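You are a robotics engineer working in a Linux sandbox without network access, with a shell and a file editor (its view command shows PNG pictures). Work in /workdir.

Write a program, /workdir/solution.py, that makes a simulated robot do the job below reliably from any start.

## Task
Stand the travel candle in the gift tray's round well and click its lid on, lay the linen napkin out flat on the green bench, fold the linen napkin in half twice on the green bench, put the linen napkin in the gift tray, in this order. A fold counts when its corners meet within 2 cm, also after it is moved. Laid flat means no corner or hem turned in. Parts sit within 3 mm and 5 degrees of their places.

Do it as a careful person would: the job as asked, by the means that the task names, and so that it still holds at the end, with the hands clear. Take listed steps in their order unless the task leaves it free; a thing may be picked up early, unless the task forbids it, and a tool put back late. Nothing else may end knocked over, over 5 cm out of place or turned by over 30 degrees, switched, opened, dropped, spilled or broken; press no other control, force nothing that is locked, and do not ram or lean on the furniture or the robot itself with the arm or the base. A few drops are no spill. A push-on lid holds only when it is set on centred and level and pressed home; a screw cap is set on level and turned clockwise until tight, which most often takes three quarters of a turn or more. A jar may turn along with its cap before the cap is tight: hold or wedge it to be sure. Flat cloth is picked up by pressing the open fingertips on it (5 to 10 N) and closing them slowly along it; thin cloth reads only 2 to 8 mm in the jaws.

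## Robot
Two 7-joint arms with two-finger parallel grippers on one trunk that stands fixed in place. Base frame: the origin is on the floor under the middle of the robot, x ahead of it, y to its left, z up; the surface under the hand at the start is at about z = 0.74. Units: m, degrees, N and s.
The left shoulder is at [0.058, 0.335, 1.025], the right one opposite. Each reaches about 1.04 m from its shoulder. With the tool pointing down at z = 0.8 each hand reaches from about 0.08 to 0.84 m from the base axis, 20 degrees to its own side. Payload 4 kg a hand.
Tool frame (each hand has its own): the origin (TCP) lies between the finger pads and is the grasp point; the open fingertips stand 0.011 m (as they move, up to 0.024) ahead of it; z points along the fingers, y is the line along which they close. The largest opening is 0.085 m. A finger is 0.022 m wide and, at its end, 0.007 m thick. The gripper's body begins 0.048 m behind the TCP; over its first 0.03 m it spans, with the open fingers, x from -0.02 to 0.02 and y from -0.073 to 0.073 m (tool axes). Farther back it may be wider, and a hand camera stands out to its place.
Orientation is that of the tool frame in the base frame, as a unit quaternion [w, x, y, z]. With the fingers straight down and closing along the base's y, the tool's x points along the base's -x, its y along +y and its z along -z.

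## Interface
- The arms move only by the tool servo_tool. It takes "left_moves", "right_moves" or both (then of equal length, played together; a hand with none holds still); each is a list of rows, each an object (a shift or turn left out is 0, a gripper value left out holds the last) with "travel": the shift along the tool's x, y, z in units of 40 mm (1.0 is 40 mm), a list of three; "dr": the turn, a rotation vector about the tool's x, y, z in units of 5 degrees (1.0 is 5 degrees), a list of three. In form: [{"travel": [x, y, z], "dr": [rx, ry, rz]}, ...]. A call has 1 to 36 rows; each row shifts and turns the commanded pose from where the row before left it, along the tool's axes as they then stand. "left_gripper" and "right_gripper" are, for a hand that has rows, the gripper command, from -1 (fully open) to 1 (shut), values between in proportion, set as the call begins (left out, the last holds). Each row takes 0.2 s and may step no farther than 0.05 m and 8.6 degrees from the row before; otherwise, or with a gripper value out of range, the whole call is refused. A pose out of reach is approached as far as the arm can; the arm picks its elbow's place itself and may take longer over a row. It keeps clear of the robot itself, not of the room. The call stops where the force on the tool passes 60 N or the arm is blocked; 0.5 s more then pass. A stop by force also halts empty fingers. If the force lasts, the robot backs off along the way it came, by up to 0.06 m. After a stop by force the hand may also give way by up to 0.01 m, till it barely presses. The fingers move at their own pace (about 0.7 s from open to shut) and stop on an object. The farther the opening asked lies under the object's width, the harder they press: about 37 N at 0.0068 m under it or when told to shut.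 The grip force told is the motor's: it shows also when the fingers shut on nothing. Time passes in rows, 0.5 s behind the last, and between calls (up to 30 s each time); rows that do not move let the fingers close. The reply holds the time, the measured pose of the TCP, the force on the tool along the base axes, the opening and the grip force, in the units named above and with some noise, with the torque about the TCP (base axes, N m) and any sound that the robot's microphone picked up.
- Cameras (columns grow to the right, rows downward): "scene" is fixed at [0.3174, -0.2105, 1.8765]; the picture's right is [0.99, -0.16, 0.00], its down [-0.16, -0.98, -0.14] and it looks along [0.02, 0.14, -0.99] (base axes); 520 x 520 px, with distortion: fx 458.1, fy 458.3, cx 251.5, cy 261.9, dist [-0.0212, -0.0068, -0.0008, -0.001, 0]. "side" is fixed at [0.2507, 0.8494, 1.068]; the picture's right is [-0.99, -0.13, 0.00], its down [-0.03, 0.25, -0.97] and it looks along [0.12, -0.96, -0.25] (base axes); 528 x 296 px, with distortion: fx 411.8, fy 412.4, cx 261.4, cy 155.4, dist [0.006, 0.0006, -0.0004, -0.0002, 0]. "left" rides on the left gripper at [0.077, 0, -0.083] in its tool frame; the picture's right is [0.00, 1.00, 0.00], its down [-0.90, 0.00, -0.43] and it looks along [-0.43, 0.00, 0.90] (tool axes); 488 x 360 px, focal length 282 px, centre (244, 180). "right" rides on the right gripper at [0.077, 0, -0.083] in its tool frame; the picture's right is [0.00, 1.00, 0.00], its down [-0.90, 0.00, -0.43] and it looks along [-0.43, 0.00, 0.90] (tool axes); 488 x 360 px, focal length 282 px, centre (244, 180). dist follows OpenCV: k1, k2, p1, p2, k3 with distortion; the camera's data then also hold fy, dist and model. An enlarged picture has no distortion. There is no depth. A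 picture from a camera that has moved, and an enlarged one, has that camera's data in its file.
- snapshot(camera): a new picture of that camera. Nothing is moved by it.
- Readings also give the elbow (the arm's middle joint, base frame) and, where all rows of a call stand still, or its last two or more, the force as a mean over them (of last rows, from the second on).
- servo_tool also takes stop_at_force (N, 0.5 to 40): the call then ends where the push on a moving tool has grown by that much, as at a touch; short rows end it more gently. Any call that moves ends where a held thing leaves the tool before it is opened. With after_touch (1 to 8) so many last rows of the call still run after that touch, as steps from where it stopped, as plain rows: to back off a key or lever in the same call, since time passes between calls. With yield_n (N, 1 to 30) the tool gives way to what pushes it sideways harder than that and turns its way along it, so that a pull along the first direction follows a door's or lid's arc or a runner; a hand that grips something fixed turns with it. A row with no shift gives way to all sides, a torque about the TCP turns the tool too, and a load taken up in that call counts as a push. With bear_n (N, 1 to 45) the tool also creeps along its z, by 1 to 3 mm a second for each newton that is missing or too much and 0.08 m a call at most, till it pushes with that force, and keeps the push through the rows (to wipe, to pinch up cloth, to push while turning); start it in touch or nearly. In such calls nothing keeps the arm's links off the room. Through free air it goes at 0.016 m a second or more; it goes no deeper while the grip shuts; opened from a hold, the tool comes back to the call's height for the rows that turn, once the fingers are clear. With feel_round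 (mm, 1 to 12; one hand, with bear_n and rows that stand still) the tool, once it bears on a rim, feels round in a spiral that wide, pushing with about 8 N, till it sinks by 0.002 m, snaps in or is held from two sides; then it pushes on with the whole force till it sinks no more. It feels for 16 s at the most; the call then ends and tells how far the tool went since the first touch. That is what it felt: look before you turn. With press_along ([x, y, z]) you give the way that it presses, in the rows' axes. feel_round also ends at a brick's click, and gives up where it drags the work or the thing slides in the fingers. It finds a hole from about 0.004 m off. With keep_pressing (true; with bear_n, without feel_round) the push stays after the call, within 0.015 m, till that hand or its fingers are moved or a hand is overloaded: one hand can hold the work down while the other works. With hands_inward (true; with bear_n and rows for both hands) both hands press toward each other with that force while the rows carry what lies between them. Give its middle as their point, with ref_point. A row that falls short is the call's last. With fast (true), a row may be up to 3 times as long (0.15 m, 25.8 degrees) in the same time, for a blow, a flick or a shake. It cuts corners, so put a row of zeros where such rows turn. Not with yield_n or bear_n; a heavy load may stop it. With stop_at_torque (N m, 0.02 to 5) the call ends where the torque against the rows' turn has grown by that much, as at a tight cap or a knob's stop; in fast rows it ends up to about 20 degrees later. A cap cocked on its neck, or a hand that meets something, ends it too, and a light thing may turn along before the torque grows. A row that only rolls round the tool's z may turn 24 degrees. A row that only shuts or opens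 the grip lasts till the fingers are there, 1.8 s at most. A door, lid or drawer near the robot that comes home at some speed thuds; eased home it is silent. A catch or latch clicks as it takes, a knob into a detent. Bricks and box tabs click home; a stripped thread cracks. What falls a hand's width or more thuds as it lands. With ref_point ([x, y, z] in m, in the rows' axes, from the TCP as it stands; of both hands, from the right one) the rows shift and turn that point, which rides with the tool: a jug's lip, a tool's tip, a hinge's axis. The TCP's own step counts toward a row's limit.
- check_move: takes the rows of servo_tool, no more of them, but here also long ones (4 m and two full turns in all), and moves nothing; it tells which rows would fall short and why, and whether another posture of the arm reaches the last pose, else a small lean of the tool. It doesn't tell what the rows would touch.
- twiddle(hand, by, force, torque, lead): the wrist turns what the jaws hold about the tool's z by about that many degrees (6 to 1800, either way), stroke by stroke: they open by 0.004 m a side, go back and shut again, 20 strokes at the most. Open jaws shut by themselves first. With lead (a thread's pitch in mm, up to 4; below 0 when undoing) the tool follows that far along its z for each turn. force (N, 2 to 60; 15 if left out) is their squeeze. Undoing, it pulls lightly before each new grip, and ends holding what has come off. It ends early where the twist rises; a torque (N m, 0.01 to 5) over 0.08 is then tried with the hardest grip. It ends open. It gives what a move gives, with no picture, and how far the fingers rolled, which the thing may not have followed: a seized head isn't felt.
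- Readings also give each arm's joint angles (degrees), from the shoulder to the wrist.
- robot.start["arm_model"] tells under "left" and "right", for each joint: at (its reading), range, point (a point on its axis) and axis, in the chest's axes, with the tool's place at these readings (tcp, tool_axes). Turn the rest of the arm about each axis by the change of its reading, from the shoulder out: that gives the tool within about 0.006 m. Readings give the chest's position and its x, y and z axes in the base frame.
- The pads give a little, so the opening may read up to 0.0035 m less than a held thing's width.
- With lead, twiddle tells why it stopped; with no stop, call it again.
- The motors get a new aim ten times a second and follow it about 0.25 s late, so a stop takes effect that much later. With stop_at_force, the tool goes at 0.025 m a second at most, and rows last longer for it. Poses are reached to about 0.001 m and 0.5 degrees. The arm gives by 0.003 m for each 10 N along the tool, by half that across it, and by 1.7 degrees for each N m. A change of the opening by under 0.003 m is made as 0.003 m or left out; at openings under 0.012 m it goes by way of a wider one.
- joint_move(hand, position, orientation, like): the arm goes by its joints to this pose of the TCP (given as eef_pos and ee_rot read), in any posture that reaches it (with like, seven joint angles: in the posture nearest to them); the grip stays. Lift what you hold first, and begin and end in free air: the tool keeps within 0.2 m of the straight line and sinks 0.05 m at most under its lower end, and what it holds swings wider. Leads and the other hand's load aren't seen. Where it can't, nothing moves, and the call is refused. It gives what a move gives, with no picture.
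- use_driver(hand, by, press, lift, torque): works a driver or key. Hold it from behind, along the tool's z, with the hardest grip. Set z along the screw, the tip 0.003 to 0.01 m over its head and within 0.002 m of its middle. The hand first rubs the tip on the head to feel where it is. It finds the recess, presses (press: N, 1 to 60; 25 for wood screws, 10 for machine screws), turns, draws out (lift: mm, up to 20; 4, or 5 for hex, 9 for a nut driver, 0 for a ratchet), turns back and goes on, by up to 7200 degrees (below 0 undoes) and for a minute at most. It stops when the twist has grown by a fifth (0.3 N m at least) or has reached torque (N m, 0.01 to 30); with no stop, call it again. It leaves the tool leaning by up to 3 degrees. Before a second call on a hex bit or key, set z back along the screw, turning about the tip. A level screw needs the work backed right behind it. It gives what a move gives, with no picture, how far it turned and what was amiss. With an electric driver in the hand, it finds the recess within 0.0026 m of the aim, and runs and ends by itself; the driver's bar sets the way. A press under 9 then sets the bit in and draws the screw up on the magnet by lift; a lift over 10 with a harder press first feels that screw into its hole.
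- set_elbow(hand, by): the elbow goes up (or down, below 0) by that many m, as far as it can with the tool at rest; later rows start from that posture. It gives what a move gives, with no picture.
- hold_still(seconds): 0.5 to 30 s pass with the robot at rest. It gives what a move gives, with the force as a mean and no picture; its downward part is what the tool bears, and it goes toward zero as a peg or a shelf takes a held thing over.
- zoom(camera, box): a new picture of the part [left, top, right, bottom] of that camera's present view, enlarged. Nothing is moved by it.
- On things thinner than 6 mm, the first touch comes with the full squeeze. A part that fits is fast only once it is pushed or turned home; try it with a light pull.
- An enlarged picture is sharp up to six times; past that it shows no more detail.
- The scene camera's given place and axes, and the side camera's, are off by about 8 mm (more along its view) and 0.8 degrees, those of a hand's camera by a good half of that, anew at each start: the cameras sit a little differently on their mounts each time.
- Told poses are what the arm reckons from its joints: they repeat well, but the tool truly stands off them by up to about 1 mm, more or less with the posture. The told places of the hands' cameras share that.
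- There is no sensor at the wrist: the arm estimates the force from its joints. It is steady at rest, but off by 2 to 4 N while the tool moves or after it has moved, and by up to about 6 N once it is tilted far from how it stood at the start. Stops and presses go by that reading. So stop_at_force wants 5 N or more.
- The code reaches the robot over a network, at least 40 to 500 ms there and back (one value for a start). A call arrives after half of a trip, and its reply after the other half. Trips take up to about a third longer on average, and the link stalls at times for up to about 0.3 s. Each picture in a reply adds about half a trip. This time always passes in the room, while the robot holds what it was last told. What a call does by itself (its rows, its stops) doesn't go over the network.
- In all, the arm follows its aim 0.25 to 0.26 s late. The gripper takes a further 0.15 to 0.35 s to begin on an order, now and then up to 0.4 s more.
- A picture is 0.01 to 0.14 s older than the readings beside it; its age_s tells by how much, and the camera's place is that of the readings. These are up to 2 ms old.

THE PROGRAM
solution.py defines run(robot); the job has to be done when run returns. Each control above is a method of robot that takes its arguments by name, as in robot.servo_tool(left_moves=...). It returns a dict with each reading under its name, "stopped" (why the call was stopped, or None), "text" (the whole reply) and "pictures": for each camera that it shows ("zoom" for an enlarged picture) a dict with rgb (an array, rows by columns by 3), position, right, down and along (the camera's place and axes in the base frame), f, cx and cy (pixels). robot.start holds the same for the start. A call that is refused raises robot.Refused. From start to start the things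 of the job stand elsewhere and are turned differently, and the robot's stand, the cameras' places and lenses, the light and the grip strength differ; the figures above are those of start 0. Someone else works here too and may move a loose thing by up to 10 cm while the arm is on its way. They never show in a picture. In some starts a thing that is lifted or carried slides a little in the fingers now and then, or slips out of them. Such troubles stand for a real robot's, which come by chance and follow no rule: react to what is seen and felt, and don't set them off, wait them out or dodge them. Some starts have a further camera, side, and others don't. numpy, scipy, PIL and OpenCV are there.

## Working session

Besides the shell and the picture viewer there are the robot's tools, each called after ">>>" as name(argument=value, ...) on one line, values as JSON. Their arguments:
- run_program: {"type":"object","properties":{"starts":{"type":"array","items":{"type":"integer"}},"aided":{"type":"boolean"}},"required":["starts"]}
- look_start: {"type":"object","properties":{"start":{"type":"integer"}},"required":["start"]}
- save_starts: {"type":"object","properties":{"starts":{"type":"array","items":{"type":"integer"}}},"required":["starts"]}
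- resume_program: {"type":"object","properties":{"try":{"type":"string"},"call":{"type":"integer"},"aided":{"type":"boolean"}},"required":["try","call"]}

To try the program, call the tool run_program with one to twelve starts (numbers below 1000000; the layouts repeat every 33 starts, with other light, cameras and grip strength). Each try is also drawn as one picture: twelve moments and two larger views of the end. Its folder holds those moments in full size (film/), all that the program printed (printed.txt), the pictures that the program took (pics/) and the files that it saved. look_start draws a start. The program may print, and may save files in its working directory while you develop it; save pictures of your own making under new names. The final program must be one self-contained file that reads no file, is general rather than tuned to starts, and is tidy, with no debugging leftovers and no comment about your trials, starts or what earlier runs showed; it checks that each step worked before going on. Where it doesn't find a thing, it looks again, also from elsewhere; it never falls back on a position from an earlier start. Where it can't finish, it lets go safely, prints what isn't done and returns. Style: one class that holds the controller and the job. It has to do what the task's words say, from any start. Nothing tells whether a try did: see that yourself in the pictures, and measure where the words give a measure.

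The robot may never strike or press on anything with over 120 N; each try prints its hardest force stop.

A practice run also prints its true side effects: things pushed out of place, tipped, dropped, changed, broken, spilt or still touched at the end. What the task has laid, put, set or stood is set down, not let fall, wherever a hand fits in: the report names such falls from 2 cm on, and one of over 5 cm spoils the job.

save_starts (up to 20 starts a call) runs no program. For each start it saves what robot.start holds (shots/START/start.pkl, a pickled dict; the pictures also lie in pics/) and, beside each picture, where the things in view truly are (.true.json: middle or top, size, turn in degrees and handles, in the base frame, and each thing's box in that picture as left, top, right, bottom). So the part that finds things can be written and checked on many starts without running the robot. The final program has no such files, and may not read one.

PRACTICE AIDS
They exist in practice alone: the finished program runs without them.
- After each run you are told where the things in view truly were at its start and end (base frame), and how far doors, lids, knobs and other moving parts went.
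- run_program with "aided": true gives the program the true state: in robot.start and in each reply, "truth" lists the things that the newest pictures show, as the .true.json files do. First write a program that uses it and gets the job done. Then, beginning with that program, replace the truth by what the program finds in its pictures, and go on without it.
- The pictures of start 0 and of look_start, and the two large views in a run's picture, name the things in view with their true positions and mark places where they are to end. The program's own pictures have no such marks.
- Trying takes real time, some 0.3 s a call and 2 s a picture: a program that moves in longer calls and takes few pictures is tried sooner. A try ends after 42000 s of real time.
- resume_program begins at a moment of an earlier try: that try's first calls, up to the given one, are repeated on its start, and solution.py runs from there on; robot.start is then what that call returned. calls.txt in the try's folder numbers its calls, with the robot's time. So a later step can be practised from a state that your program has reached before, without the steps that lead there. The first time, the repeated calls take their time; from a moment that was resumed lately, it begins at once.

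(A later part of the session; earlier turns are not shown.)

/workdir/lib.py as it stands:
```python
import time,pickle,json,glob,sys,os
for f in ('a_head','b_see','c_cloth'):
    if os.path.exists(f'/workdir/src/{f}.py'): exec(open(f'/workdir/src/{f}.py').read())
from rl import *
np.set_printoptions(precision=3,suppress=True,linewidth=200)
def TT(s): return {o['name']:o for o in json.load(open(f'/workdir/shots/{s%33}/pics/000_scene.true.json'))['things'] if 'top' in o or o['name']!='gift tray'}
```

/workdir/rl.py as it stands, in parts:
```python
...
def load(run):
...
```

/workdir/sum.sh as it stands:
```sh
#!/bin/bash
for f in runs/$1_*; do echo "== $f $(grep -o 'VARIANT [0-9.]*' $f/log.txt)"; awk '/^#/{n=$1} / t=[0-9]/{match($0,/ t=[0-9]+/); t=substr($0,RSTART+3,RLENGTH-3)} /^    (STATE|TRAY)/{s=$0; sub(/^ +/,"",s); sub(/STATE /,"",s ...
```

```bash
cd /workdir; ./sum.sh 027 | cut -c1-700; python an31.py 027 | cut -c1-140
```

```text
== runs/027_start858 VARIANT 0.258

  FLAT@445 W2.1/2.1 #219{[173,338] h8 0.52 top10 [11,1]} F2 W2.5/3.2 #264{[171,178] h20 0.26 top18 [6,7,15,1,20,21]} #290{TRAY [171,184] h16 0.26 top30 [5,46,10,43,14,47] False 0.0 629.9} unfold end 1072
== runs/027_start860 VARIANT 0.208
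end 1155
== runs/027_start862 VARIANT 0.208

  FLAT@522 W2.0/2.0 #213{[173,341] h18 0.5 top19 [8,5]} F2 W2.8/2.8 #262{[171,173] h12 0.25 top22 [33,30,26,8,34,36]} #288{TRAY [169,175] h49 0.26 top21 [14,8,36,8,40,41] True 0.0 776.4} unfold end 1318
== runs/027_start866 VARIANT 0.258

  FLAT@601 W2.0/2.0 #265{[172,338] h7 0.52 top11 [3,10]} F2 W2.4/3.3 #312{[173,174] h14 0.26 top20 [30,27,33,6,12,17]} #338{TRAY [168,174] h18 0.26 top22 [9,7,17,5,12,14] True 0.0 802.6} unfold 
  FLAT@1060 W2.0/2.0 #464{[173,337] h10 0.5 top9 [1,4]} F2 W3.5/3.3 #509{[167,171] h11 0.25 top27 [18,25,21,8,29,33]} #537{TRAY [171,174] h18 0.25 top30 [15,20,11,6,25,28] True 0.0 1262.4} end 1262
== runs/027_start870 VARIANT 0.208

  FLAT@379 W1.9/1.9 #191{[172,338] h7 0.51 top10 [4,2]} F2 W2.3/3.0 #238{[171,173] h15 0.25 top17 [10,10,22,4,24,24]} #264{TRAY [171,175] h19 0.26 top22 [10,12,4,6,12,13] True 0.0 567.2} unfold 
  FLAT@1060 W1.9/1.9 #476{[173,339] h8 0.5 top9 [4,3]} F2 W2.3/3.4 #523{[174,176] h15 0.25 top16 [15,14,6,4,14,11]} #551{TRAY [171,174] h11 0.27 top20 [12,11,4,1,11,11] True 0.0 1262.0} end 1262
== runs/027_start871 VARIANT 0.258

  FLAT@627 W2.4/2.4 #289{[175,338] h10 0.51 top19 [3,21]} F2 #319{[192,246] h71 0.3 top48 [136,144,51,16,92,103]} 
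  FLAT@1067 W2.0/2.0 #469{[173,336] h8 0.5 top18 [1,3]} F2 W3.2/3.2 #513{[172,174] h13 0.25 top15 [8,4,3,10,8,2]} #541{TRAY [170,175] h8 0.26 top20 [4,3,2,6,5,1] True 0.0 1279.7} end 1279
== runs/027_start873 VARIANT 0.258

  FLAT@1148 W2.0/2.0 #560{[173,340] h8 0.52 top8 [7,4]} F2 W2.4/3.1 #607{[171,174] h15 0.25 top18 [5,7,4,11,9,5]} #633{TRAY [172,174] h11 0.25 top22 [5,6,3,11,8,4] True 0.0 1345.8} end 1345
== runs/027_start889 VARIANT 0.208

  FLAT@554 W2.0/2.0 #264{[173,337] h7 0.51 top9 [1,5]} F2 W2.5/3.1 #311{[170,172] h14 0.25 top28 [3,7,34,7,37,36]} #339{TRAY [168,171] h13 0.26 top31 [2,6,32,7,33,32] True 0.0 758.6} unfold 
  FLAT@1031 W2.0/2.0 #474{[174,337] h12 0.5 top18 [19,5]} F2 W2.5/3.1 #521{[168,176] h11 0.25 top23 [6,25,19,25,22,21]} #547{TRAY [168,171] h16 0.26 top24 [7,23,19,23,23,20] True 0.0 1233.2} end 1233
== runs/027_start893 VARIANT 0.208

  FLAT@448 W1.9/1.9 #231{[173,339] h7 0.52 top8 [5,4]} F2 W2.9/3.2 #280{[165,168] h11 0.24 top29 [14,23,57,10,49,39]} #306{TRAY [177,181] h24 0.26 top28 [3,9,26,6,24,18] True 0.0 652.7} unfold end 1150
== runs/027_start895 VARIANT 0.21

  FLAT@412 W2.0/2.9 #213{[171,339] h13 0.5 top17 [4,4]} F2 W3.2/3.2 #262{[167,172] h10 0.25 top31 [150,4,7,147,149,6]} unfold 
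  FLAT@1167 W2.0/2.0 #525{[172,341] h9 0.51 top15 [7,39]} F2 W2.9/3.2 #574{[174,189] h27 0.27 top20 [30,40,8,45,29,41]} unfold end 1361
== runs/027_start903 VARIANT 0.208

  FLAT@441 W1.9/1.9 #189{[171,341] h6 0.5 top5 [2,3]} F2 W2.9/3.6 #238{[167,174] h14 0.25 top23 [31,27,23,21,22,5]} #264{TRAY [170,170] h12 0.25 top31 [22,23,20,2,5,4] True 0.0 678.3} unfold end 1292
== runs/027_start922 VARIANT 0.208

  FLAT@815 W2.0/2.0 #371{[172,343] h9 0.51 top9 [5,4]} F2 #403{[172,174] h15 0.25 top43 [42,50,12,11,31,38]} end 946

858 219 t 474 STATE [173, 338] h8 a0.056 0.52 top10 [11, 1]
858 228 pinched  gap 333 x   -5   -4    5    4  y  164  165 -168 -161  z  0  0  0  9 
858 231 tent     gap 303 x   -7   -6    7    6  y  149  150 -153 -147  z  0  0  0  7 
    W lifted 2.5 3.2
858 238 lifted   gap 209 x  -10   -8    9    9  y  100  103 -105  -99  z  0  0  0  8 
858 241 free     len  106  115  126  118  y  -29  -21  -12  -13  x  -38  -31  -24  -13
858 243 hanging  len  109  117  129  121  y  -31  -20   -7   -4  x  -23  -18  -24  -15
858 245 pass0A   gap  17 x    0    0   -2    2  y   -6   -6    1   11  z  2  1  1  0 
858 249 hanging  len  101  113  127  124  y  -44  -32  -12    4  x  -31  -23    6    0
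858 251 pass1B   gap  29 x    2    1   -3   -1  y  -10   -9   -1   19  z  0  0  0  0 
858 255 hanging  len  102  114  129  124  y  -44  -33  -11    5  x  -21  -15    6   -0
858 257 pass2C77 gap  20 x    0   -1   -3    4  y   -7   -6   -0   13  z  2  1  1  0 
858 264 STATE    gap  21 x   -1   -1   -3    5  y   -7   -6   -0   13  z  2  1  1  0 [171, 178] h20 a0.028 0.26 top18
858 280 scooped  gap  21 x    6   -4   -6    4  y   -8   -6    0   13  z  2  2  1  0 
858 283 drawn    gap  48 x  -13   -2    4   12  y  -32   10   12    9  z 11  6  6  5 
858 290 TRAY     gap  47 x  -13   -2    3   12  y  -31   10   12    8  z 10  6  6  5 [171, 184] h16 a0.027 0.26 top30

862 213 t 559 STATE [173, 341] h18 a0.055 0.5 top19 [8, 5]
862 224 pinched  gap 331 x   -5   -8    7    5  y  160  164 -158 -166  z  1  0  0  2 
862 227 tent     gap 294 x   -4   -6    5    4  y  142  147 -140 -148  z  1  0  0  3 
    W lifted 2.8 2.8
862 234 lifted   gap 201 x   -3   -6   10   -0  y   96  102  -98 -100  z  1  0  2  3 
862 237 free     len  101  112  121   96  y  -19  -27  -11  -57  x  -49  -51  -26    4
862 240 hanging  len   28  118  120   95  y   -9  -26  -12  -56  x  -72  -32  -33   -3
862 242 pass0A   gap  36 x   15  -14  -17   15  y   12   -9    6  -11  z  4  0  0  0 
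862 246 hanging  len   22  114  119   27  y  -15  -32  -22  -29  x  -68  -38  -26    0
862 248 pass1B   gap  34 x   17  -10  -12    6  y   11   -9   -2   -1  z  8  1  0  0 
862 253 hanging  len   16  118  120  103  y  -11  -30  -19  -46  x  -65  -31  -21   -9
862 255 pass2C77 gap  36 x   15  -14  -15   16  y   14   -7    2  -11  z  4  0  0  0 
862 262 STATE    gap  36 x   15  -15  -16   14  y   14   -6    2  -12  z  5  0  0  0 [171, 173] h12 a0.027 0.25 top22
862 278 scooped  gap  37 x   17  -14  -15   14  y   14   -5    3  -12  z  5  0  0  0 
862 281 drawn    gap  41 x   17   -8   -1   -9  y  -23   10   13    2  z  9  5  5  5 
862 288 TRAY     gap  41 x   17   -8   -1   -9  y  -23   10   13    2  z  9  5  5  5 [169, 175] h49 a0.026 0.26 top21

866 265 t 633 STATE [172, 338] h7 a0.056 0.52 top11 [3, 10]
866 276 pinched  gap 332 x    2   -1   -1   -1  y  165  164 -166 -163  z 10  0  0  2 
866 279 tent     gap 295 x    3    1   -1   -2  y  147  147 -148 -145  z 10  0  0  2 
    W lifted 2.4 3.3
866 286 lifted   gap 205 x    1    1   -1   -1  y   99  103 -102  -99  z  2  0  0  1 
866 289 free     len   87  112  102  106  y    0  -37  -38  -23  x  -76  -12   -2   21
866 291 hanging  len   26  111  103  106  y   14  -37  -34  -16  x  -80  -11    8   27
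866 293 pass0A   gap  34 x   -6   -8   -9   21  y   11   -4    2   -9  z  3  0  0  0 
866 297 hanging  len   45  109  104  106  y   26  -42  -36  -16  x  -57  -23    7   25
866 299 pass1B   gap  33 x   -7   -6   -8   22  y   10   -7    1   -5  z  5  0  0  0 
866 303 hanging  len   49  108  102  106  y   39  -43  -39  -21  x  -56  -33   -1   18
866 305 pass2C70 gap  34 x   -4   -9   -8   20  y   12   -4    2  -11  z  9  0  0  0 
866 312 STATE    gap  33 x   -3   -7   -7   18  y   12   -3    3  -13  z  7  0  0  0 [173, 174] h14 a0.028 0.26 top20
866 328 scooped  gap  34 x   -4   -8   -7   18  y   12   -3    3  -13  z  7  0  0  0 
866 331 drawn    gap  18 x    9   -3    0   -6  y   -1    2    3   -4  z 14  8  6  5 
866 338 TRAY     gap  17 x    8   -4    1   -6  y   -1    2    3   -4  z 14  8  6  5 [168, 174] h18 a0.026 0.26 top22

866 464 t 1091 STATE [173, 337] h10 a0.056 0.5 top9 [1, 4]
866 473 pinched  gap 327 x    0    4   -3   -2  y  164  163 -163 -163  z  0  0  0  0 
866 476 tent     gap 304 x    3    6   -5   -4  y  153  150 -151 -151  z  0  0  0  0 
    W lifted 3.5 3.3
866 483 lifted   gap 217 x    5    9   -6   -8  y  108  107 -107 -109  z  0  0  0  1 
866 486 free     len  110  119  126  118  y   18  -13   10  -20  x  -47  -38  -20  -12
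866 488 hanging  len   35  119  125  116  y   33  -13   11  -24  x  -94  -38  -26  -15
866 490 pass0A   gap  35 x    0   -8   -2   10  y  -13  -12   22    2  z  0  0  0  1 
866 494 hanging  len  100  122  125  125  y   12  -18    7   -3  x  -43  -22  -22  -10
866 496 pass1B   gap  33 x    0   -4   -5    9  y   -8  -16   17    5  z  1  0  0  1 
866 500 hanging  len  115  122  124  123  y   14  -13    6   -3  x  -34  -29  -29  -19
866 502 pass2C77 gap  35 x   -1   -9   -2   11  y  -10  -14   20    3  z  1  0  0  1 
866 509 STATE    gap  33 x   -1   -8   -2   11  y  -10  -13   19    3  z  1  0  0  1 [167, 171] h11 a0.027 0.25 top27
866 527 scooped  gap  33 x   -2   -9   -0   12  y  -10  -13   19    3  z  1  0  0  1 
866 530 drawn    gap  28 x   -9  -13   15    6  y   -3    3    3   -3  z  6  5  6  6 
866 537 TRAY     gap  28 x   -9  -13   15    6  y   -3    2    3   -3  z  6  5  6  6 [171, 174] h18 a0.027 0.25 top30

870 191 t 411 STATE [172, 338] h7 a0.056 0.51 top10 [4, 2]
870 200 pinched  gap 334 x   -1   -2    1    2  y  166  165 -168 -163  z  7  7  3  3 
870 203 tent     gap 306 x   -3   -4    4    3  y  152  151 -154 -149  z  7  7  0  1 
    W lifted 2.3 3.0
870 210 lifted   gap 205 x   -3   -4    2    4  y  102  101 -103  -99  z  7  6  0  1 
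870 213 free     len  110  124  118   95  y  -33  -17  -26  -26  x  -25  -17   17   52
870 216 hanging  len  103  120  115  100  y  -43  -17  -38  -39  x  -36  -34   -6   -4
870 218 pass0A   gap  28 x  -10  -10   11   10  y    6    4  -11    0  z  9  7  0  0 
870 222 hanging  len  103  112  118  105  y  -44  -38  -31  -36  x  -35  -38  -11  -11
870 224 pass1B   gap  28 x  -11  -12   10   12  y    5    4   -9    1  z 11  7  0  0 
870 229 hanging  len  102  113  122  104  y  -44  -38  -21  -37  x  -36  -39  -18  -15
870 231 pass2C77 gap  24 x   -5   -6   -6   17  y   -1   -4    4    1  z  9  6  0  0 
870 238 STATE    gap  24 x   -5   -6   -5   17  y   -1   -4    3    0  z  9  7  0  0 [171, 173] h15 a0.028 0.25 top17
870 254 scooped  gap  25 x   -6   -7   -6   17  y   -1   -4    4    0  z  9  6  0  0 
870 257 drawn    gap  13 x   -1   -4    2    4  y   -1    1    2   -2  z 17 13  6  5 
870 264 TRAY     gap  13 x   -1   -5    2    4  y   -1    1    2   -2  z 17 13  6  5 [171, 175] h19 a0.027 0.26 top22

870 476 t 1091 STATE [173, 339] h8 a0.056 0.5 top9 [4, 3]
870 485 pinched  gap 331 x    1    4   -3   -1  y  165  163 -166 -162  z  5  3  0  1 
870 488 tent     gap 302 x    3    5   -4   -4  y  150  148 -152 -146  z  5  3  0  1 
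    W lifted 2.3 3.4
870 495 lifted   gap 208 x   -1    2   -0   -0  y  103  103 -105 -101  z  4  2  0  1 
870 498 free     len  110  117  128  121  y  -16  -28  -16  -19  x  -45  -45  -34    3
870 501 hanging  len   82  123  124  116  y  -12  -27  -30  -29  x  -33  -28  -19  -12
870 503 pass0A   gap  16 x    4    0   -4    0  y   -5   -5    3    7  z 11  8  4  0 
870 507 hanging  len   62  119  129   18  y   10  -33  -13    9  x  -33  -42  -37   17
870 509 pass1B   gap  65 x   14  -21  -27   34  y   10  -17   -7   16  z 17 10  0  0 
870 514 hanging  len  110  123  128  121  y  -15  -23  -22  -34  x  -41  -40  -28   -9
870 516 pass2C77 gap  14 x    4    1   -4   -1  y   -5   -4    4    4  z 10 11  4  0 
870 523 STATE    gap  15 x    4    1   -4   -1  y   -6   -4    4    4  z 10 11  5  0 [174, 176] h15 a0.028 0.25 top16
870 541 scooped  gap  14 x    3    1   -4    0  y   -5   -4    4    4  z 10 10  4  0 
870 544 drawn    gap  12 x   -4   -4    4    4  y   -2   -3    4    1  z 14 13  8  5 
870 551 TRAY     gap  12 x   -4   -4    4    4  y   -2   -2    3    0  z 14 13  8  5 [171, 174] h11 a0.028 0.27 top20

871 289 t 669 STATE [175, 338] h10 a0.056 0.51 top19 [3, 21]
871 298 pinched  gap 329 x   10    0   -6   -4  y  160  165 -164 -162  z 18  0  0  2 
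871 301 tent     gap 292 x   13    5  -10   -8  y  138  148 -145 -142  z 18  0  0  2 
871 319 STATE    gap 144 x   11  -30  -35   53  y  -37   56   41  -62  z 16  0  2  0 [192, 246] h71 a0.033 0.3 top48

871 469 t 1112 STATE [173, 336] h8 a0.056 0.5 top18 [1, 3]
871 477 pinched  gap 332 x   -5   -3    4    4  y  166  164 -166 -165  z  2  1  0  1 
871 480 tent     gap 308 x   -5   -4    5    5  y  154  152 -154 -153  z  2  0  0  1 
    W lifted 3.2 3.2
871 487 lifted   gap 209 x   -6   -2    4    3  y  104  104 -105 -102  z  1  0  0  1 
871 490 free     len  114  119  123  119  y  -38  -34  -32  -18  x  -28  -18    2   23
871 492 hanging  len  113  118  124  121  y  -40  -35  -30  -17  x  -24  -19   -1   11
871 494 pass0A   gap  12 x   -1   -1   -1    2  y   -4   -1   -1    7  z  4  2  0  0 
871 498 hanging  len  113  119  126  125  y  -40  -34  -29  -23  x  -32  -26  -13   -7
871 500 pass1B   gap  16 x    1    1   -1   -1  y   -6   -3   -1    9  z  4  3  0  0 
871 504 hanging  len  114  119  124  124  y  -39  -34  -30  -21  x  -29  -22  -10    0
871 506 pass2C77 gap  11 x    0    1   -1    0  y   -4   -1   -1    6  z  4  3  1  0 
871 513 STATE    gap  10 x   -1    1   -1    1  y   -3   -1   -2    6  z  5  4  1  0 [172, 174] h13 a0.028 0.25 top15
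871 531 scooped  gap  10 x   -2    0    0    1  y   -3   -1   -2    6  z  4  3  1  0 
871 534 drawn    gap   6 x   -2    0   -1    3  y   -1    0    0    0  z 13 12 11  9 
871 541 TRAY     gap   6 x   -1   -0   -1    3  y   -0   -0    1    1  z 10  9  7  5 [170, 175] h8 a0.028 0.26 top20

873 560 t 1182 STATE [173, 340] h8 a0.056 0.52 top8 [7, 4]
873 571 pinched  gap 334 x    3    3   -2   -4  y  163  167 -162 -167  z  1  0  1  3 
873 574 tent     gap 304 x    2    4   -2   -3  y  148  152 -146 -152  z  1  0  1  3 
    W lifted 2.4 3.1
873 581 lifted   gap 200 x   -1   -1    3   -2  y   96  101  -98  -99  z  1  0  2  3 
873 584 free     len  107  119  124  118  y  -20  -24   -3  -12  x   -6  -13    1    8
873 586 hanging  len  107  121  123  120  y  -13  -18    1   -4  x   -9  -17    0    5
873 588 pass0A   gap  10 x    2   -3   -1    2  y   -3   -5    5    3  z  1  0  0  0 
873 592 hanging  len  105  121  121  115  y  -19  -23    3  -34  x   -8  -17    8   10
873 594 pass1B   gap  11 x    2   -3   -3    3  y   -2   -5    6    2  z  1  0  0  0 
873 598 hanging  len  105  121  122  114  y  -17  -21    2  -35  x  -10  -19    3   10
873 600 pass2C77 gap  12 x    2   -2   -1    1  y   -3   -6    6    1  z  1  0  0  0 
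873 607 STATE    gap  11 x    1   -3    0    1  y   -3   -5    6    1  z  1  0  0  0 [171, 174] h15 a0.027 0.25 top18
873 623 scooped  gap  11 x    1   -3   -0    3  y   -3   -5    6    1  z  1  0  0  0 
873 626 drawn    gap  10 x   -2   -4    6    1  y   -1    1    0   -1  z  6  5  5  5 
873 633 TRAY     gap  11 x   -2   -5    6    1  y   -1    1    0   -1  z  6  5  5  5 [172, 174] h11 a0.028 0.25 top22

889 264 t 591 STATE [173, 337] h7 a0.056 0.51 top9 [1, 5]
889 273 pinched  gap 328 x   -1   -1    1    1  y  164  162 -163 -163  z  4  0  0  1 
889 276 tent     gap 294 x   -4   -4    3    4  y  148  145 -146 -146  z  4  0  0  1 
    W lifted 2.5 3.1
889 283 lifted   gap 199 x   -6   -5    7    4  y   98   99 -100  -97  z  2  0  0  0 
889 286 free     len  108  123  120  111  y   -1  -11  -22  -17  x  -54   -7   17   24
889 289 hanging  len   23  116  120  112  y   -6  -28  -25  -28  x  -30  -24   -5    3
889 291 pass0A   gap  18 x    9   -4   -4   -1  y    8   -5   -2   -0  z  3  2  1  0 
889 295 hanging  len   23  113  117   23  y    9  -32  -30   -0  x  -56  -33  -30   18
889 297 pass1B   gap 104 x    3  -32  -33   62  y    5  -18  -15   27  z  3  0  0 -1 
889 302 hanging  len   20  114  113  111  y    3  -32  -37  -33  x  -43  -29  -26  -11
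889 304 pass2C70 gap  36 x   26  -10  -10   -7  y    2   -4    2    2  z  4  4  1  0 
889 311 STATE    gap  37 x   26  -10  -10   -7  y    1   -4    2    2  z  6  3  0  0 [170, 172] h14 a0.027 0.25 top28
889 329 scooped  gap  37 x   26  -10  -10   -6  y   -1   -3    3    1  z  6  4  0  0 
889 332 drawn    gap  34 x    6   -5   -0   -0  y  -24    7    9    7  z  9  8  6  5 
889 339 TRAY     gap  33 x    6   -5    1   -0  y  -23    7    9    8  z  9  8  6  5 [168, 171] h13 a0.027 0.26 top31

889 474 t 1068 STATE [174, 337] h12 a0.055 0.5 top18 [19, 5]
889 483 pinched  gap 328 x   11    4   -9   -6  y  159  164 -164 -160  z 16  0  1  2 
889 486 tent     gap 307 x    9    5   -8   -6  y  148  154 -153 -150  z 16  0  0  1 
    W lifted 2.5 3.1
889 493 lifted   gap 221 x    8    6   -8   -5  y  105  111 -110 -107  z 14  0  0  1 
889 496 free     len  106  127  127  114  y   18  -15  -22  -30  x  -59  -14   19    7
889 499 hanging  len   25  121  129   34  y   16  -24  -13   38  x  -69  -25    6   43
889 501 pass0A   gap 169 x  -18  -38  -44  100  y  -21  -25  -21   67  z 18  5  0 10 
889 505 hanging  len   86  123  129   34  y  -13  -27  -13   -9  x  -33  -20   -1   21
889 507 pass1B   gap 156 x  -15  -39  -48  101  y   -6  -19  -10   36  z 20  4  0  0 
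889 512 hanging  len   91  126  128  107  y   -7  -22  -31  -31  x  -34  -29  -19  -21
889 514 pass2C77 gap  24 x    3   -5   -9   12  y    2   -8   -3    8  z 17  2  0  0 
889 521 STATE    gap  25 x    3   -7  -10   13  y    2   -7   -3    8  z 17  3  0  0 [168, 176] h11 a0.028 0.25 top23
889 537 scooped  gap  26 x    2   -7  -10   15  y    3   -7   -2    8  z 17  3  0  0 
889 540 drawn    gap  23 x    3   -9   -6   12  y   -4    3    8   -7  z 23  9  5  5 
889 547 TRAY     gap  23 x    3   -9   -6   12  y   -4    3    8   -7  z 23  9  5  5 [168, 171] h16 a0.027 0.26 top24

893 231 t 484 STATE [173, 339] h7 a0.056 0.52 top8 [5, 4]
893 242 pinched  gap 337 x  -12  -10   12   10  y  168  163 -167 -164  z  0  0  0  2 
893 245 tent     gap 298 x  -12  -11   14   10  y  149  144 -148 -146  z  0  0  0  0 
    W lifted 2.9 3.2
893 252 lifted   gap 194 x  -12   -5    9    7  y   96   96  -97  -94  z  0  0  0  0 
893 255 free     len  114  120  116   98  y  -23  -19  -33  -23  x  -13  -22   -5   48
893 258 hanging  len  102  110  112   52  y  -42  -37  -36   22  x  -18  -24  -17   -1
893 260 pass0A   gap  34 x   -9   -9    0   17  y   -6   -1   -9   16  z  0  0  0  0 
893 264 hanging  len   34   31  102   66  y  -19  -21  -48   16  x  -68  -51    5   -1
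893 266 pass1B   gap  30 x   -4  -11    7    8  y   -3   13  -11    2  z  0  0  0 -1 
893 271 hanging  len   49  123  111   96  y  -42  -12   -8   36  x  -34   -2   26   19
893 273 pass2C77 gap  57 x    6   -4   -6    4  y  -21  -12   -2   36  z  5  0  0  0 
893 280 STATE    gap  57 x    5   -4   -6    5  y  -21  -12   -2   36  z  7  0  0  0 [165, 168] h11 a0.026 0.24 top29
893 296 scooped  gap  54 x    1   -4   -5    7  y  -19  -13   -3   34  z  5  0  0  0 
893 299 drawn    gap  26 x   -9   -7   -1   17  y   -2   -0    2    1  z  5  5  5  5 
893 306 TRAY     gap  26 x   -9   -7   -1   17  y   -2   -0    2    1  z  5  5  5  5 [177, 181] h24 a0.027 0.26 top28

895 213 t 445 STATE [171, 339] h13 a0.056 0.5 top17 [4, 4]
895 224 pinched  gap 332 x   -4   -3    4    3  y  166  163 -166 -162  z  1  0  0  0 
895 227 tent     gap 296 x   -9   -9   11    8  y  147  144 -148 -144  z  1  0  0  0 
    W lifted 3.2 3.2
895 234 lifted   gap 207 x   -9   -5    8    6  y  102  101 -104  -99  z  0  0  0  0 
895 237 free     len  114  118  121  107  y  -24  -29  -29   -7  x  -25  -13    8   45
895 240 hanging  len   34  110  114   63  y  -13  -42  -42   42  x  -40  -27   -5   -5
895 242 pass0A   gap  15 x    1   -4   -4    6  y   -6   -1   -3    8  z  1  1  0  0 
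895 246 hanging  len   24   23  111   28  y  -18  -26   17   45  x  -50  -40    3   50
895 248 pass1B   gap 155 x  -26  -34  -36   95  y  -31  -17  -18   65  z  0  1  0 -1 
895 253 hanging  len  102  114  110   31  y  -38  -37  -47   36  x   -6  -10   -0   35
895 255 pass2C77 gap 150 x  -31  -35  -34  101  y  -16  -11  -19   46  z  1  0  0  0 
895 262 STATE    gap 150 x  -31  -35  -33  101  y  -16  -12  -19   48  z  1  0  0 -1 [167, 172] h10 a0.027 0.25 top31
895 278 scooped  gap 131 x  -24  -32  -30   88  y  -12   -9  -17   39  z  1  0  0 -1 
895 279 drawn    gap 131 x  -24  -32  -30   88  y  -12   -9  -17   39  z  1  0  0 -1 
895 288 STATE    gap 132 x  -25  -33  -31   89  y  -12   -8  -17   38  z  1  0  0  0 [169, 169] h10 a0.027 0.25 top22

895 525 t 1199 STATE [172, 341] h9 a0.056 0.51 top15 [7, 39]
895 534 pinched  gap 333 x   -6   -9   -2   17  y  159  155 -174 -141  z  4  0  2  1 
895 537 tent     gap 306 x   -7  -10    5   11  y  144  141 -162 -124  z  4  0  2  1 
    W lifted 2.9 3.2
895 546 lifted   gap 227 x  -22  -20   15   26  y  103  103 -121  -86  z  1  0  2  1 
895 549 free     len  111  116  146  101  y  -19  -12  -17   -8  x  -17   -3   16   14
895 552 hanging  len   82  112  146  103  y   -0  -24  -21   -4  x  -30  -18  -12  -11
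895 554 pass0A   gap  36 x   -4    1  -14   18  y   -4  -14    0   17  z  4  0  0  1 
895 558 hanging  len   45  110  143  106  y   -8  -29  -20   -9  x  -21  -18   -7  -12
895 560 pass1B   gap  38 x   -6    1  -12   18  y    2  -13   -6   18  z  5  0  0  1 
895 565 hanging  len  102  109  147  107  y  -36  -33  -20   -9  x  -18  -11   -8   -8
895 567 pass2C70 gap  46 x    2    3  -25   20  y  -14  -13   17   10  z  6  0  0  1 
895 574 STATE    gap  45 x    1    3  -24   20  y  -13  -14   17    9  z  8  0  0  1 [174, 189] h27 a0.029 0.27 top20

903 189 t 477 STATE [171, 341] h6 a0.056 0.5 top5 [2, 3]
903 200 pinched  gap 332 x    3    4   -3   -4  y  166  165 -164 -166  z  1  0  0  1 
903 203 tent     gap 303 x   -1    1    1   -1  y  151  150 -150 -152  z  1  0  0  1 
    W lifted 2.9 3.6
903 210 lifted   gap 210 x   -5   -3    5    3  y  105  104 -105 -105  z  1  0  0  1 
903 213 free     len  125  131  124  123  y   -8   -1  -15    5  x  -10    5   26   28
903 216 hanging  len   21   91  109   34  y  -20    3  -33    4  x  -44  -30   -3    0
903 218 pass0A   gap  81 x  -20  -19  -18   56  y    0   -5  -15   19  z  3  0  0  1 
903 222 hanging  len   34   67   83   46  y  -25    2   -1   32  x  -43  -34  -34   -9
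903 224 pass1B   gap  80 x   -5  -12  -14   31  y  -30   -4   -7   42  z  0  1  0  0 
903 229 hanging  len   49  122  119   63  y  -32  -25  -44   -2  x  -34  -20    0   -1
903 231 pass2C70 gap  31 x    2   -7   -8   12  y   18   -2   -6  -10  z  8  1  0  0 
903 238 STATE    gap  31 x    3   -8   -8   13  y   18   -1   -6  -11  z  7  0  0  0 [167, 174] h14 a0.027 0.25 top23
903 254 scooped  gap  33 x    2   -9   -7   14  y   18   -1   -6  -12  z  6  0  0  0 
903 257 drawn    gap  23 x   15   -3   -7   -5  y   -4    3    1   -1  z 12  6  6  5 
903 264 TRAY     gap  23 x   15   -3   -7   -6  y   -5    4    2   -1  z 13  6  6  5 [170, 170] h12 a0.027 0.25 top31

922 371 t 844 STATE [172, 343] h9 a0.056 0.51 top9 [5, 4]
922 382 pinched  gap 338 x    9    9   -9  -10  y  164  168 -164 -169  z  1  0  0  1 
922 385 tent     gap 309 x   12   13  -12  -13  y  149  154 -149 -154  z  1  0  0  1 
922 403 STATE    gap  50 x  -15  -24   14   26  y    7   -0   -4   -3  z  1  0  0  3 [172, 174] h15 a0.028 0.25 top43
```

View /workdir/runs/027_start871/film.png

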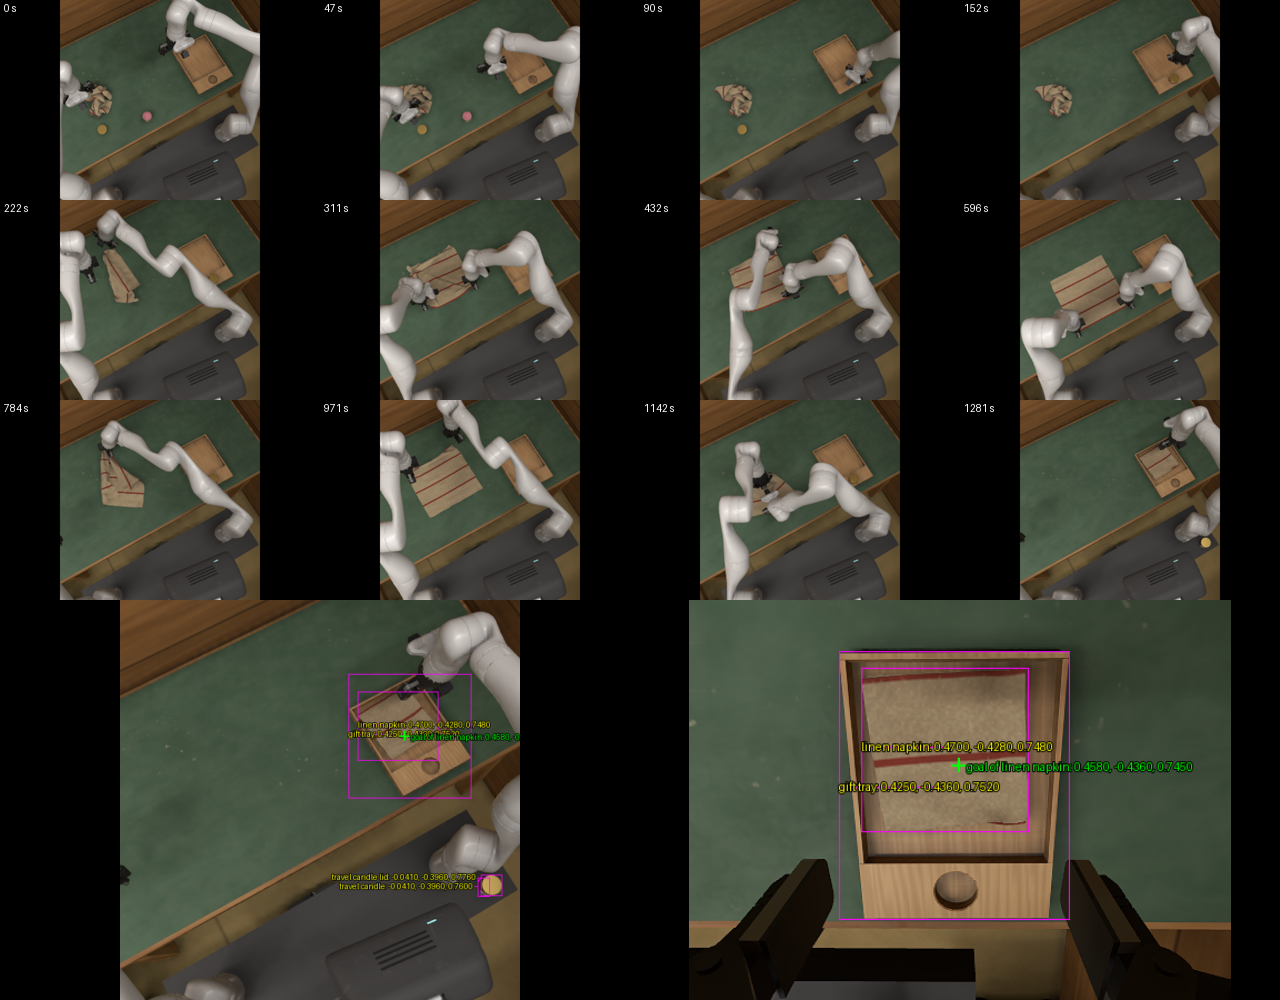

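```bash
cd /workdir && python - <<'E'
from cv import *
C=load('027_start871')
last=None
for k,(n,kw,r) in enumerate(C):
    if r.get('truth') and r.get('pictures'):
        d={o['name']:(o.get('centre') or o.get('top')) for o in r['truth'] if o['name'] in('travel candle','gift tray') and 'centre' in o}
        if k>440 and d: print(k,n,r.get('time_s'),d)
E
sed -n '/^#513 /,$p' runs/027_start871/log.txt | cut -c1-260; sed -n '/^#400 /,$p' runs/027_start922/log.txt | cut -c1-330
```

```text
450 snapshot None {'travel candle': [0.336, -0.436, 0.768]}
451 snapshot None {'travel candle': [0.336, -0.436, 0.768]}
468 snapshot None {'travel candle': [0.336, -0.436, 0.768]}
469 snapshot None {'travel candle': [0.336, -0.436, 0.768]}
477 snapshot None {'travel candle': [0.336, -0.436, 0.768]}
480 snapshot None {'travel candle': [0.336, -0.436, 0.768]}
487 snapshot None {'travel candle': [0.336, -0.436, 0.768]}
490 snapshot None {'travel candle': [0.336, -0.436, 0.768], 'gift tray': [0.448, -0.435, 0.752]}
492 snapshot None {'travel candle': [0.336, -0.436, 0.768], 'gift tray': [0.448, -0.435, 0.752]}
494 snapshot None {'travel candle': [0.336, -0.436, 0.768], 'gift tray': [0.448, -0.435, 0.752]}
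498 snapshot None {'travel candle': [0.336, -0.436, 0.768], 'gift tray': [0.448, -0.435, 0.752]}
500 snapshot None {'travel candle': [0.336, -0.436, 0.768], 'gift tray': [0.448, -0.435, 0.752]}
504 snapshot None {'travel candle': [0.336, -0.436, 0.768], 'gift tray': [0.448, -0.435, 0.752]}
506 snapshot None {'travel candle': [0.336, -0.436, 0.768], 'gift tray': [0.448, -0.435, 0.752]}
512 snapshot None {'travel candle': [0.336, -0.436, 0.768], 'gift tray': [0.448, -0.435, 0.752]}
513 snapshot None {'travel candle': [0.336, -0.436, 0.768], 'gift tray': [0.448, -0.435, 0.752]}
516 snapshot None {'travel candle': [0.336, -0.436, 0.768], 'gift tray': [0.448, -0.435, 0.752]}
518 snapshot None {'travel candle': [0.336, -0.436, 0.768], 'gift tray': [0.448, -0.435, 0.752]}
531 snapshot None {'travel candle': [0.336, -0.436, 0.768], 'gift tray': [0.448, -0.435, 0.752]}
534 snapshot None {'travel candle': [0.314, -0.434, 0.792], 'gift tray': [0.437, -0.436, 0.756]}
541 snapshot None {'travel candle': [-0.041, -0.396, 0.76], 'gift tray': [0.425, -0.436, 0.752]}
542 snapshot None {'travel candle': [-0.041, -0.396, 0.76], 'gift tray': [0.425, -0.436, 0.752]}
543 zoom None {'travel candle': [-0.041, -0.396, 0.76], 'gift tray': [0.425, -0.436, 0.752]}
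#513 snapshot {'camera': 'right'} real 1 nap [[0.314, -0.119, 0.742], [0.315, -0.111, 0.741], [0.314, -0.12, 0.746], [0.315, -0.118, 0.745]] open 0.25 top 0.755
    SEE
    STATE [172, 174] h13 a0.028 0.25 top15 [8, 4, 3, 10, 8, 2]
#514 joint_move {'hand': 'left', 'position': [0.36, 0.42, 1.0], 'orientation': [0.0, 0.985, 0.174, 0.0], 'like': [-35.72, 35.0, -30.0, 85.0, 20.0, 65.0, -4.28]} real 5 t=1218.7 | l [0.3599, 0.4202, 1.0] F[0.2, -1.3, -2.0] w0.0852 g0.1
#515 joint_move {'hand': 'right', 'position': [0.45, -0.422, 1.1], 'orientation': [0.0, 0.707, 0.707, 0.0], 'like': [-32.525, 35.0, -30.0, 85.0, 20.0, 65.0, 102.525]} real 7 t=1230.5 | r [0.4505, -0.4222, 1.0997] F[-0.1, 2.1, 0.8] w0.0852 g0.1
#516 snapshot {'camera': 'right'} real 1 nap [[0.314, -0.119, 0.742], [0.315, -0.111, 0.741], [0.314, -0.12, 0.746], [0.315, -0.118, 0.745]] open 0.25 top 0.755
#517 joint_move {'hand': 'right', 'position': [0.453, -0.437, 1.0], 'orientation': [0.0, 0.996, 0.0, 0.087], 'like': [-34.538, 35.0, -30.0, 85.0, 20.0, 65.0, 14.538]} real 3 t=1236.0 | r [0.453, -0.4379, 1.0003] F[-1.4, 0.2, -0.5] w0.0852 g0.0
#518 snapshot {'camera': 'right'} real 1 nap [[0.314, -0.119, 0.742], [0.315, -0.111, 0.741], [0.314, -0.12, 0.746], [0.315, -0.118, 0.745]] open 0.25 top 0.755
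#519 joint_move {'hand': 'right', 'position': [0.473, -0.041, 0.89], 'orientation': [-0.022, 0.72, 0.693, -0.021], 'like': [15.309, 35.0, -30.0, 85.0, 20.0, 65.0, 52.496]} real 3 t=1240.2 | r [0.4728, -0.0411, 0.8905] F[0.4, 1.1, -1.1] w0.0852 g0.1
#520 servo_tool {'right_moves': 2, 'right_gripper': 0.082} real 1 t=1241.8 | r [0.4721, -0.0418, 0.8071] F[-1.1, 0.3, -0.7] w0.0392 g0.1
#521 servo_tool {'right_moves': 2} real 1 t=1242.9 | r [0.4725, -0.0409, 0.7805] F[-1.2, 2.6, -2.2] w0.0392 g0.1
#522 servo_tool {'right_moves': 3} real 2 t=1244.2 | r [0.473, -0.0408, 0.7701] F[0.9, 1.1, -1.8] w0.0392 g0.0
#523 servo_tool {'right_moves': 7, 'bear_n': 8} real 10 t=1246.3 | r [0.4742, -0.0415, 0.7644] F[-1.9, -0.9, 8.7] w0.0408 g1.7
#524 servo_tool {'right_moves': 2, 'bear_n': 8, 'right_gripper': 0.271} real 13 t=1247.9 | r [0.4741, -0.0414, 0.7654] F[3.9, -1.3, 9.0] w0.0324 g3.4
#525 servo_tool {'right_moves': 2, 'bear_n': 8, 'right_gripper': 0.435} real 9 t=1249.1 | r [0.4661, -0.0404, 0.7659] F[3.8, -0.5, 9.9] w0.0256 g2.1
#526 servo_tool {'right_moves': 2, 'bear_n': 8, 'right_gripper': 0.6} real 13 t=1250.7 | r [0.4604, -0.0403, 0.7662] F[3.5, 1.0, 9.1] w0.0164 g0.9
#527 servo_tool {'right_moves': 2, 'bear_n': 8, 'right_gripper': 0.882} real 8 t=1252.2 | r [0.4591, -0.0406, 0.7667] F[1.2, 1.4, 6.2] w0.0076 g8.3
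#528 servo_tool {'right_moves': 1, 'right_gripper': 1.0} real 38 t=1257.9 | r [0.4591, -0.0406, 0.7667] F[1.3, 1.4, 5.8] w0.0076 g7.9
#529 servo_tool {'right_moves': 1, 'right_gripper': 0.751} real 10 t=1259.6 | r [0.4589, -0.0407, 0.7673] F[0.0, 1.8, -2.4] w0.01 g0.0
#530 servo_tool {'right_moves': 1, 'right_gripper': 1.0} real 8 t=1261.1 | r [0.459, -0.0407, 0.767] F[0.2, 0.9, -0.3] w0.0036 g19.8
    W 3.6/20
#531 snapshot {'camera': 'right'} real 2 nap [[0.311, -0.118, 0.742], [0.312, -0.11, 0.741], [0.309, -0.119, 0.745], [0.311, -0.117, 0.744]] open 0.24 top 0.763
    MARK scooped
    W scoop True
#532 servo_tool {'right_moves': 21} real 24 t=1266.4 | r [0.4815, -0.3169, 0.8139] F[0.4, 1.5, -0.8] w0.0036 g19.4
#533 servo_tool {'right_moves': 13} real 16 t=1269.7 | r [0.4826, -0.4962, 0.7775] F[0.1, 4.2, -1.3] w0.0036 g20.1
#534 snapshot {'camera': 'right'} real 2 nap [[0.396, -0.345, 0.752], [0.4, -0.345, 0.75], [0.395, -0.346, 0.754], [0.397, -0.345, 0.753]] open 0.24 top 0.769
    MARK drawn
#535 servo_tool {'right_moves': 5, 'bear_n': 5} real 10 t=1271.8 | r [0.4828, -0.4965, 0.7723] F[0.2, 0.9, 6.1] w0.0036 g20.1
#536 servo_tool {'right_moves': 2, 'bear_n': 5, 'right_gripper': 0.675} real 7 t=1273.4 | r [0.4828, -0.5012, 0.7724] F[-0.5, 0.8, 1.5] w0.0136 g0.1
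#537 servo_tool {'right_moves': 2, 'bear_n': 5, 'right_gripper': 0.435} real 4 t=1274.5 | r [0.4831, -0.5056, 0.7718] F[-1.4, 2.8, 4.8] w0.0248 g0.8
#538 servo_tool {'right_moves': 3} real 4 t=1275.8 | r [0.4827, -0.5056, 0.8873] F[-1.7, 0.9, -2.3] w0.0244 g0.0
#539 joint_move {'hand': 'right', 'position': [0.453, -0.437, 1.0], 'orientation': [0.0, 0.996, 0.0, 0.087], 'like': [-34.538, 35.0, -30.0, 85.0, 20.0, 65.0, 14.538]} real 2 t=1278.2 | r [0.4523, -0.4375, 1.0007] F[-0.8, 2.1, -1.8] w0.0244 g0.0
#540 servo_tool {'right_moves': 1, 'right_gripper': -1.0} real 1 t=1279.7 | r [0.4536, -0.437, 0.9992] F[0.7, 1.2, -0.5] w0.0852 g0.0
#541 snapshot {'camera': 'right'} real 1 nap [[0.385, -0.354, 0.748], [0.389, -0.354, 0.746], [0.385, -0.355, 0.751], [0.386, -0.355, 0.75]] open 0.26 top 0.76
    TRAY [170, 175] h8 a0.028 0.26 top20 [4, 3, 2, 6, 5, 1] True 0.0 1279.7
#542 snapshot {'camera': 'right'} real 1 nap [[0.385, -0.354, 0.748], [0.389, -0.354, 0.746], [0.385, -0.355, 0.751], [0.386, -0.355, 0.75]] open 0.26 top 0.76
#543 zoom {'camera': 'right', 'box': [144, 45, 313, 217]} real 1 nap [[0.385, -0.354, 0.748], [0.389, -0.354, 0.746], [0.385, -0.355, 0.751], [0.386, -0.355, 0.75]] open 0.26 top 0.76
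#400 joint_move {'hand': 'right', 'position': [0.565, -0.13, 1.06], 'orientation': [0.0, 0.737, -0.676, 0.0], 'like': [2.015, 35.0, -30.0, 85.0, 20.0, 65.0, -107.015]} real 5 t=911.1 | r [0.5652, -0.1302, 1.06] F[-0.2, -0.6, -1.1] w0.0456 g0.0
#401 servo_tool {'left_moves': 1, 'right_moves': 1, 'left_gripper': -1.0, 'right_gripper': -1.0} real 1 t=913.1 | l [0.5652, 0.1303, 1.0612] F[0.4, 0.2, 0.8] w0.0852 g0.0 | r [0.5653, -0.1302, 1.06] F[0.3, -0.5, -1.2] w0.0852 g0.0
#402 snapshot {'camera': 'left'} real 0 nap [[0.652, -0.103, 0.744], [0.611, -0.093, 0.742], [0.602, -0.1, 0.741], [0.64, -0.104, 0.741]] open 0.25 top 0.783
#403 snapshot {'camera': 'right'} real 0 nap [[0.652, -0.103, 0.744], [0.611, -0.093, 0.742], [0.602, -0.1, 0.741], [0.64, -0.104, 0.741]] open 0.25 top 0.783
    SEE
    STATE [172, 174] h15 a0.028 0.25 top43 [42, 50, 12, 11, 31, 38]
#404 joint_move {'hand': 'left', 'position': [0.36, 0.42, 1.0], 'orientation': [0.0, 0.985, 0.174, 0.0], 'like': [-35.72, 35.0, -30.0, 85.0, 20.0, 65.0, -4.28]} real 3 t=919.3 | l [0.3602, 0.4197, 1.0003] F[0.7, 1.5, -0.1] w0.0852 g0.1
#405 joint_move {'hand': 'right', 'position': [0.399, -0.37, 1.1], 'orientation': [0.0, 0.707, 0.707, 0.0], 'like': [-25.839, 35.0, -30.0, 85.0, 20.0, 65.0, 95.839]} real 5 t=930.2 | r [0.399, -0.3696, 1.1003] F[-1.6, -0.5, -2.5] w0.0852 g0.1
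#406 snapshot {'camera': 'right'} real 0 nap [[0.652, -0.103, 0.744], [0.611, -0.093, 0.742], [0.602, -0.1, 0.741], [0.64, -0.104, 0.741]] open 0.25 top 0.783
#407 joint_move {'hand': 'right', 'position': [0.402, -0.386, 1.0], 'orientation': [0.0, 0.996, 0.0, 0.087], 'like': [-28.492, 35.0, -30.0, 85.0, 20.0, 65.0, 8.492]} real 2 t=935.1 | r [0.4021, -0.3864, 1.0001] F[0.0, -0.3, -2.2] w0.0852 g0.0
#408 snapshot {'camera': 'right'} real 0 nap [[0.652, -0.103, 0.744], [0.611, -0.093, 0.742], [0.602, -0.1, 0.741], [0.64, -0.104, 0.741]] open 0.25 top 0.783
#409 joint_move {'hand': 'right', 'position': [0.754, -0.029, 0.89], 'orientation': [-0.415, 0.541, 0.597, 0.422], 'like': [3.762, 35.0, -30.0, 85.0, 20.0, 65.0, 71.85]} real 3 t=940.7 | r [0.754, -0.0286, 0.8896] F[-6.9, -1.2, -0.6] w0.0852 g0.0
#410 servo_tool {'right_moves': 2, 'right_gripper': 0.082} real 1 t=942.1 | r [0.7521, -0.029, 0.8184] F[-6.6, 0.0, 0.2] w0.0396 g0.0 || right hand out of reach, approached as far as the arm can: row 2 (row 2: joint 4 at its end (1 is at the shoulder); short by 0.019 m and 2.0 degrees)
#411 servo_tool {'right_moves': 1, 'right_gripper': 0.082} real 0 t=942.9 | r [0.7512, -0.0289, 0.8148] F[-5.7, 1.0, -0.4] w0.0396 g0.1 || right hand out of reach, approached as far as the arm can: row 1 (row 1: joint 4 at its end (1 is at the shoulder); short by 0.014 m and 2.0 degrees)
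#412 servo_tool {'left_moves': 1} real 0 t=943.6 | l [0.3602, 0.4196, 1.0003] F[0.4, 1.4, 0.1] w0.0852 g0.1
#413 servo_tool {'right_moves': 1, 'right_gripper': -0.788} real 1 t=945.0 | r [0.7512, -0.0294, 0.814] F[-5.6, 0.8, -0.1] w0.0764 g0.0
#414 servo_tool {'right_moves': 2} real 1 t=946.3 | r [0.7504, -0.0292, 0.8906] F[-6.2, 0.1, 0.1] w0.0764 g0.0
```

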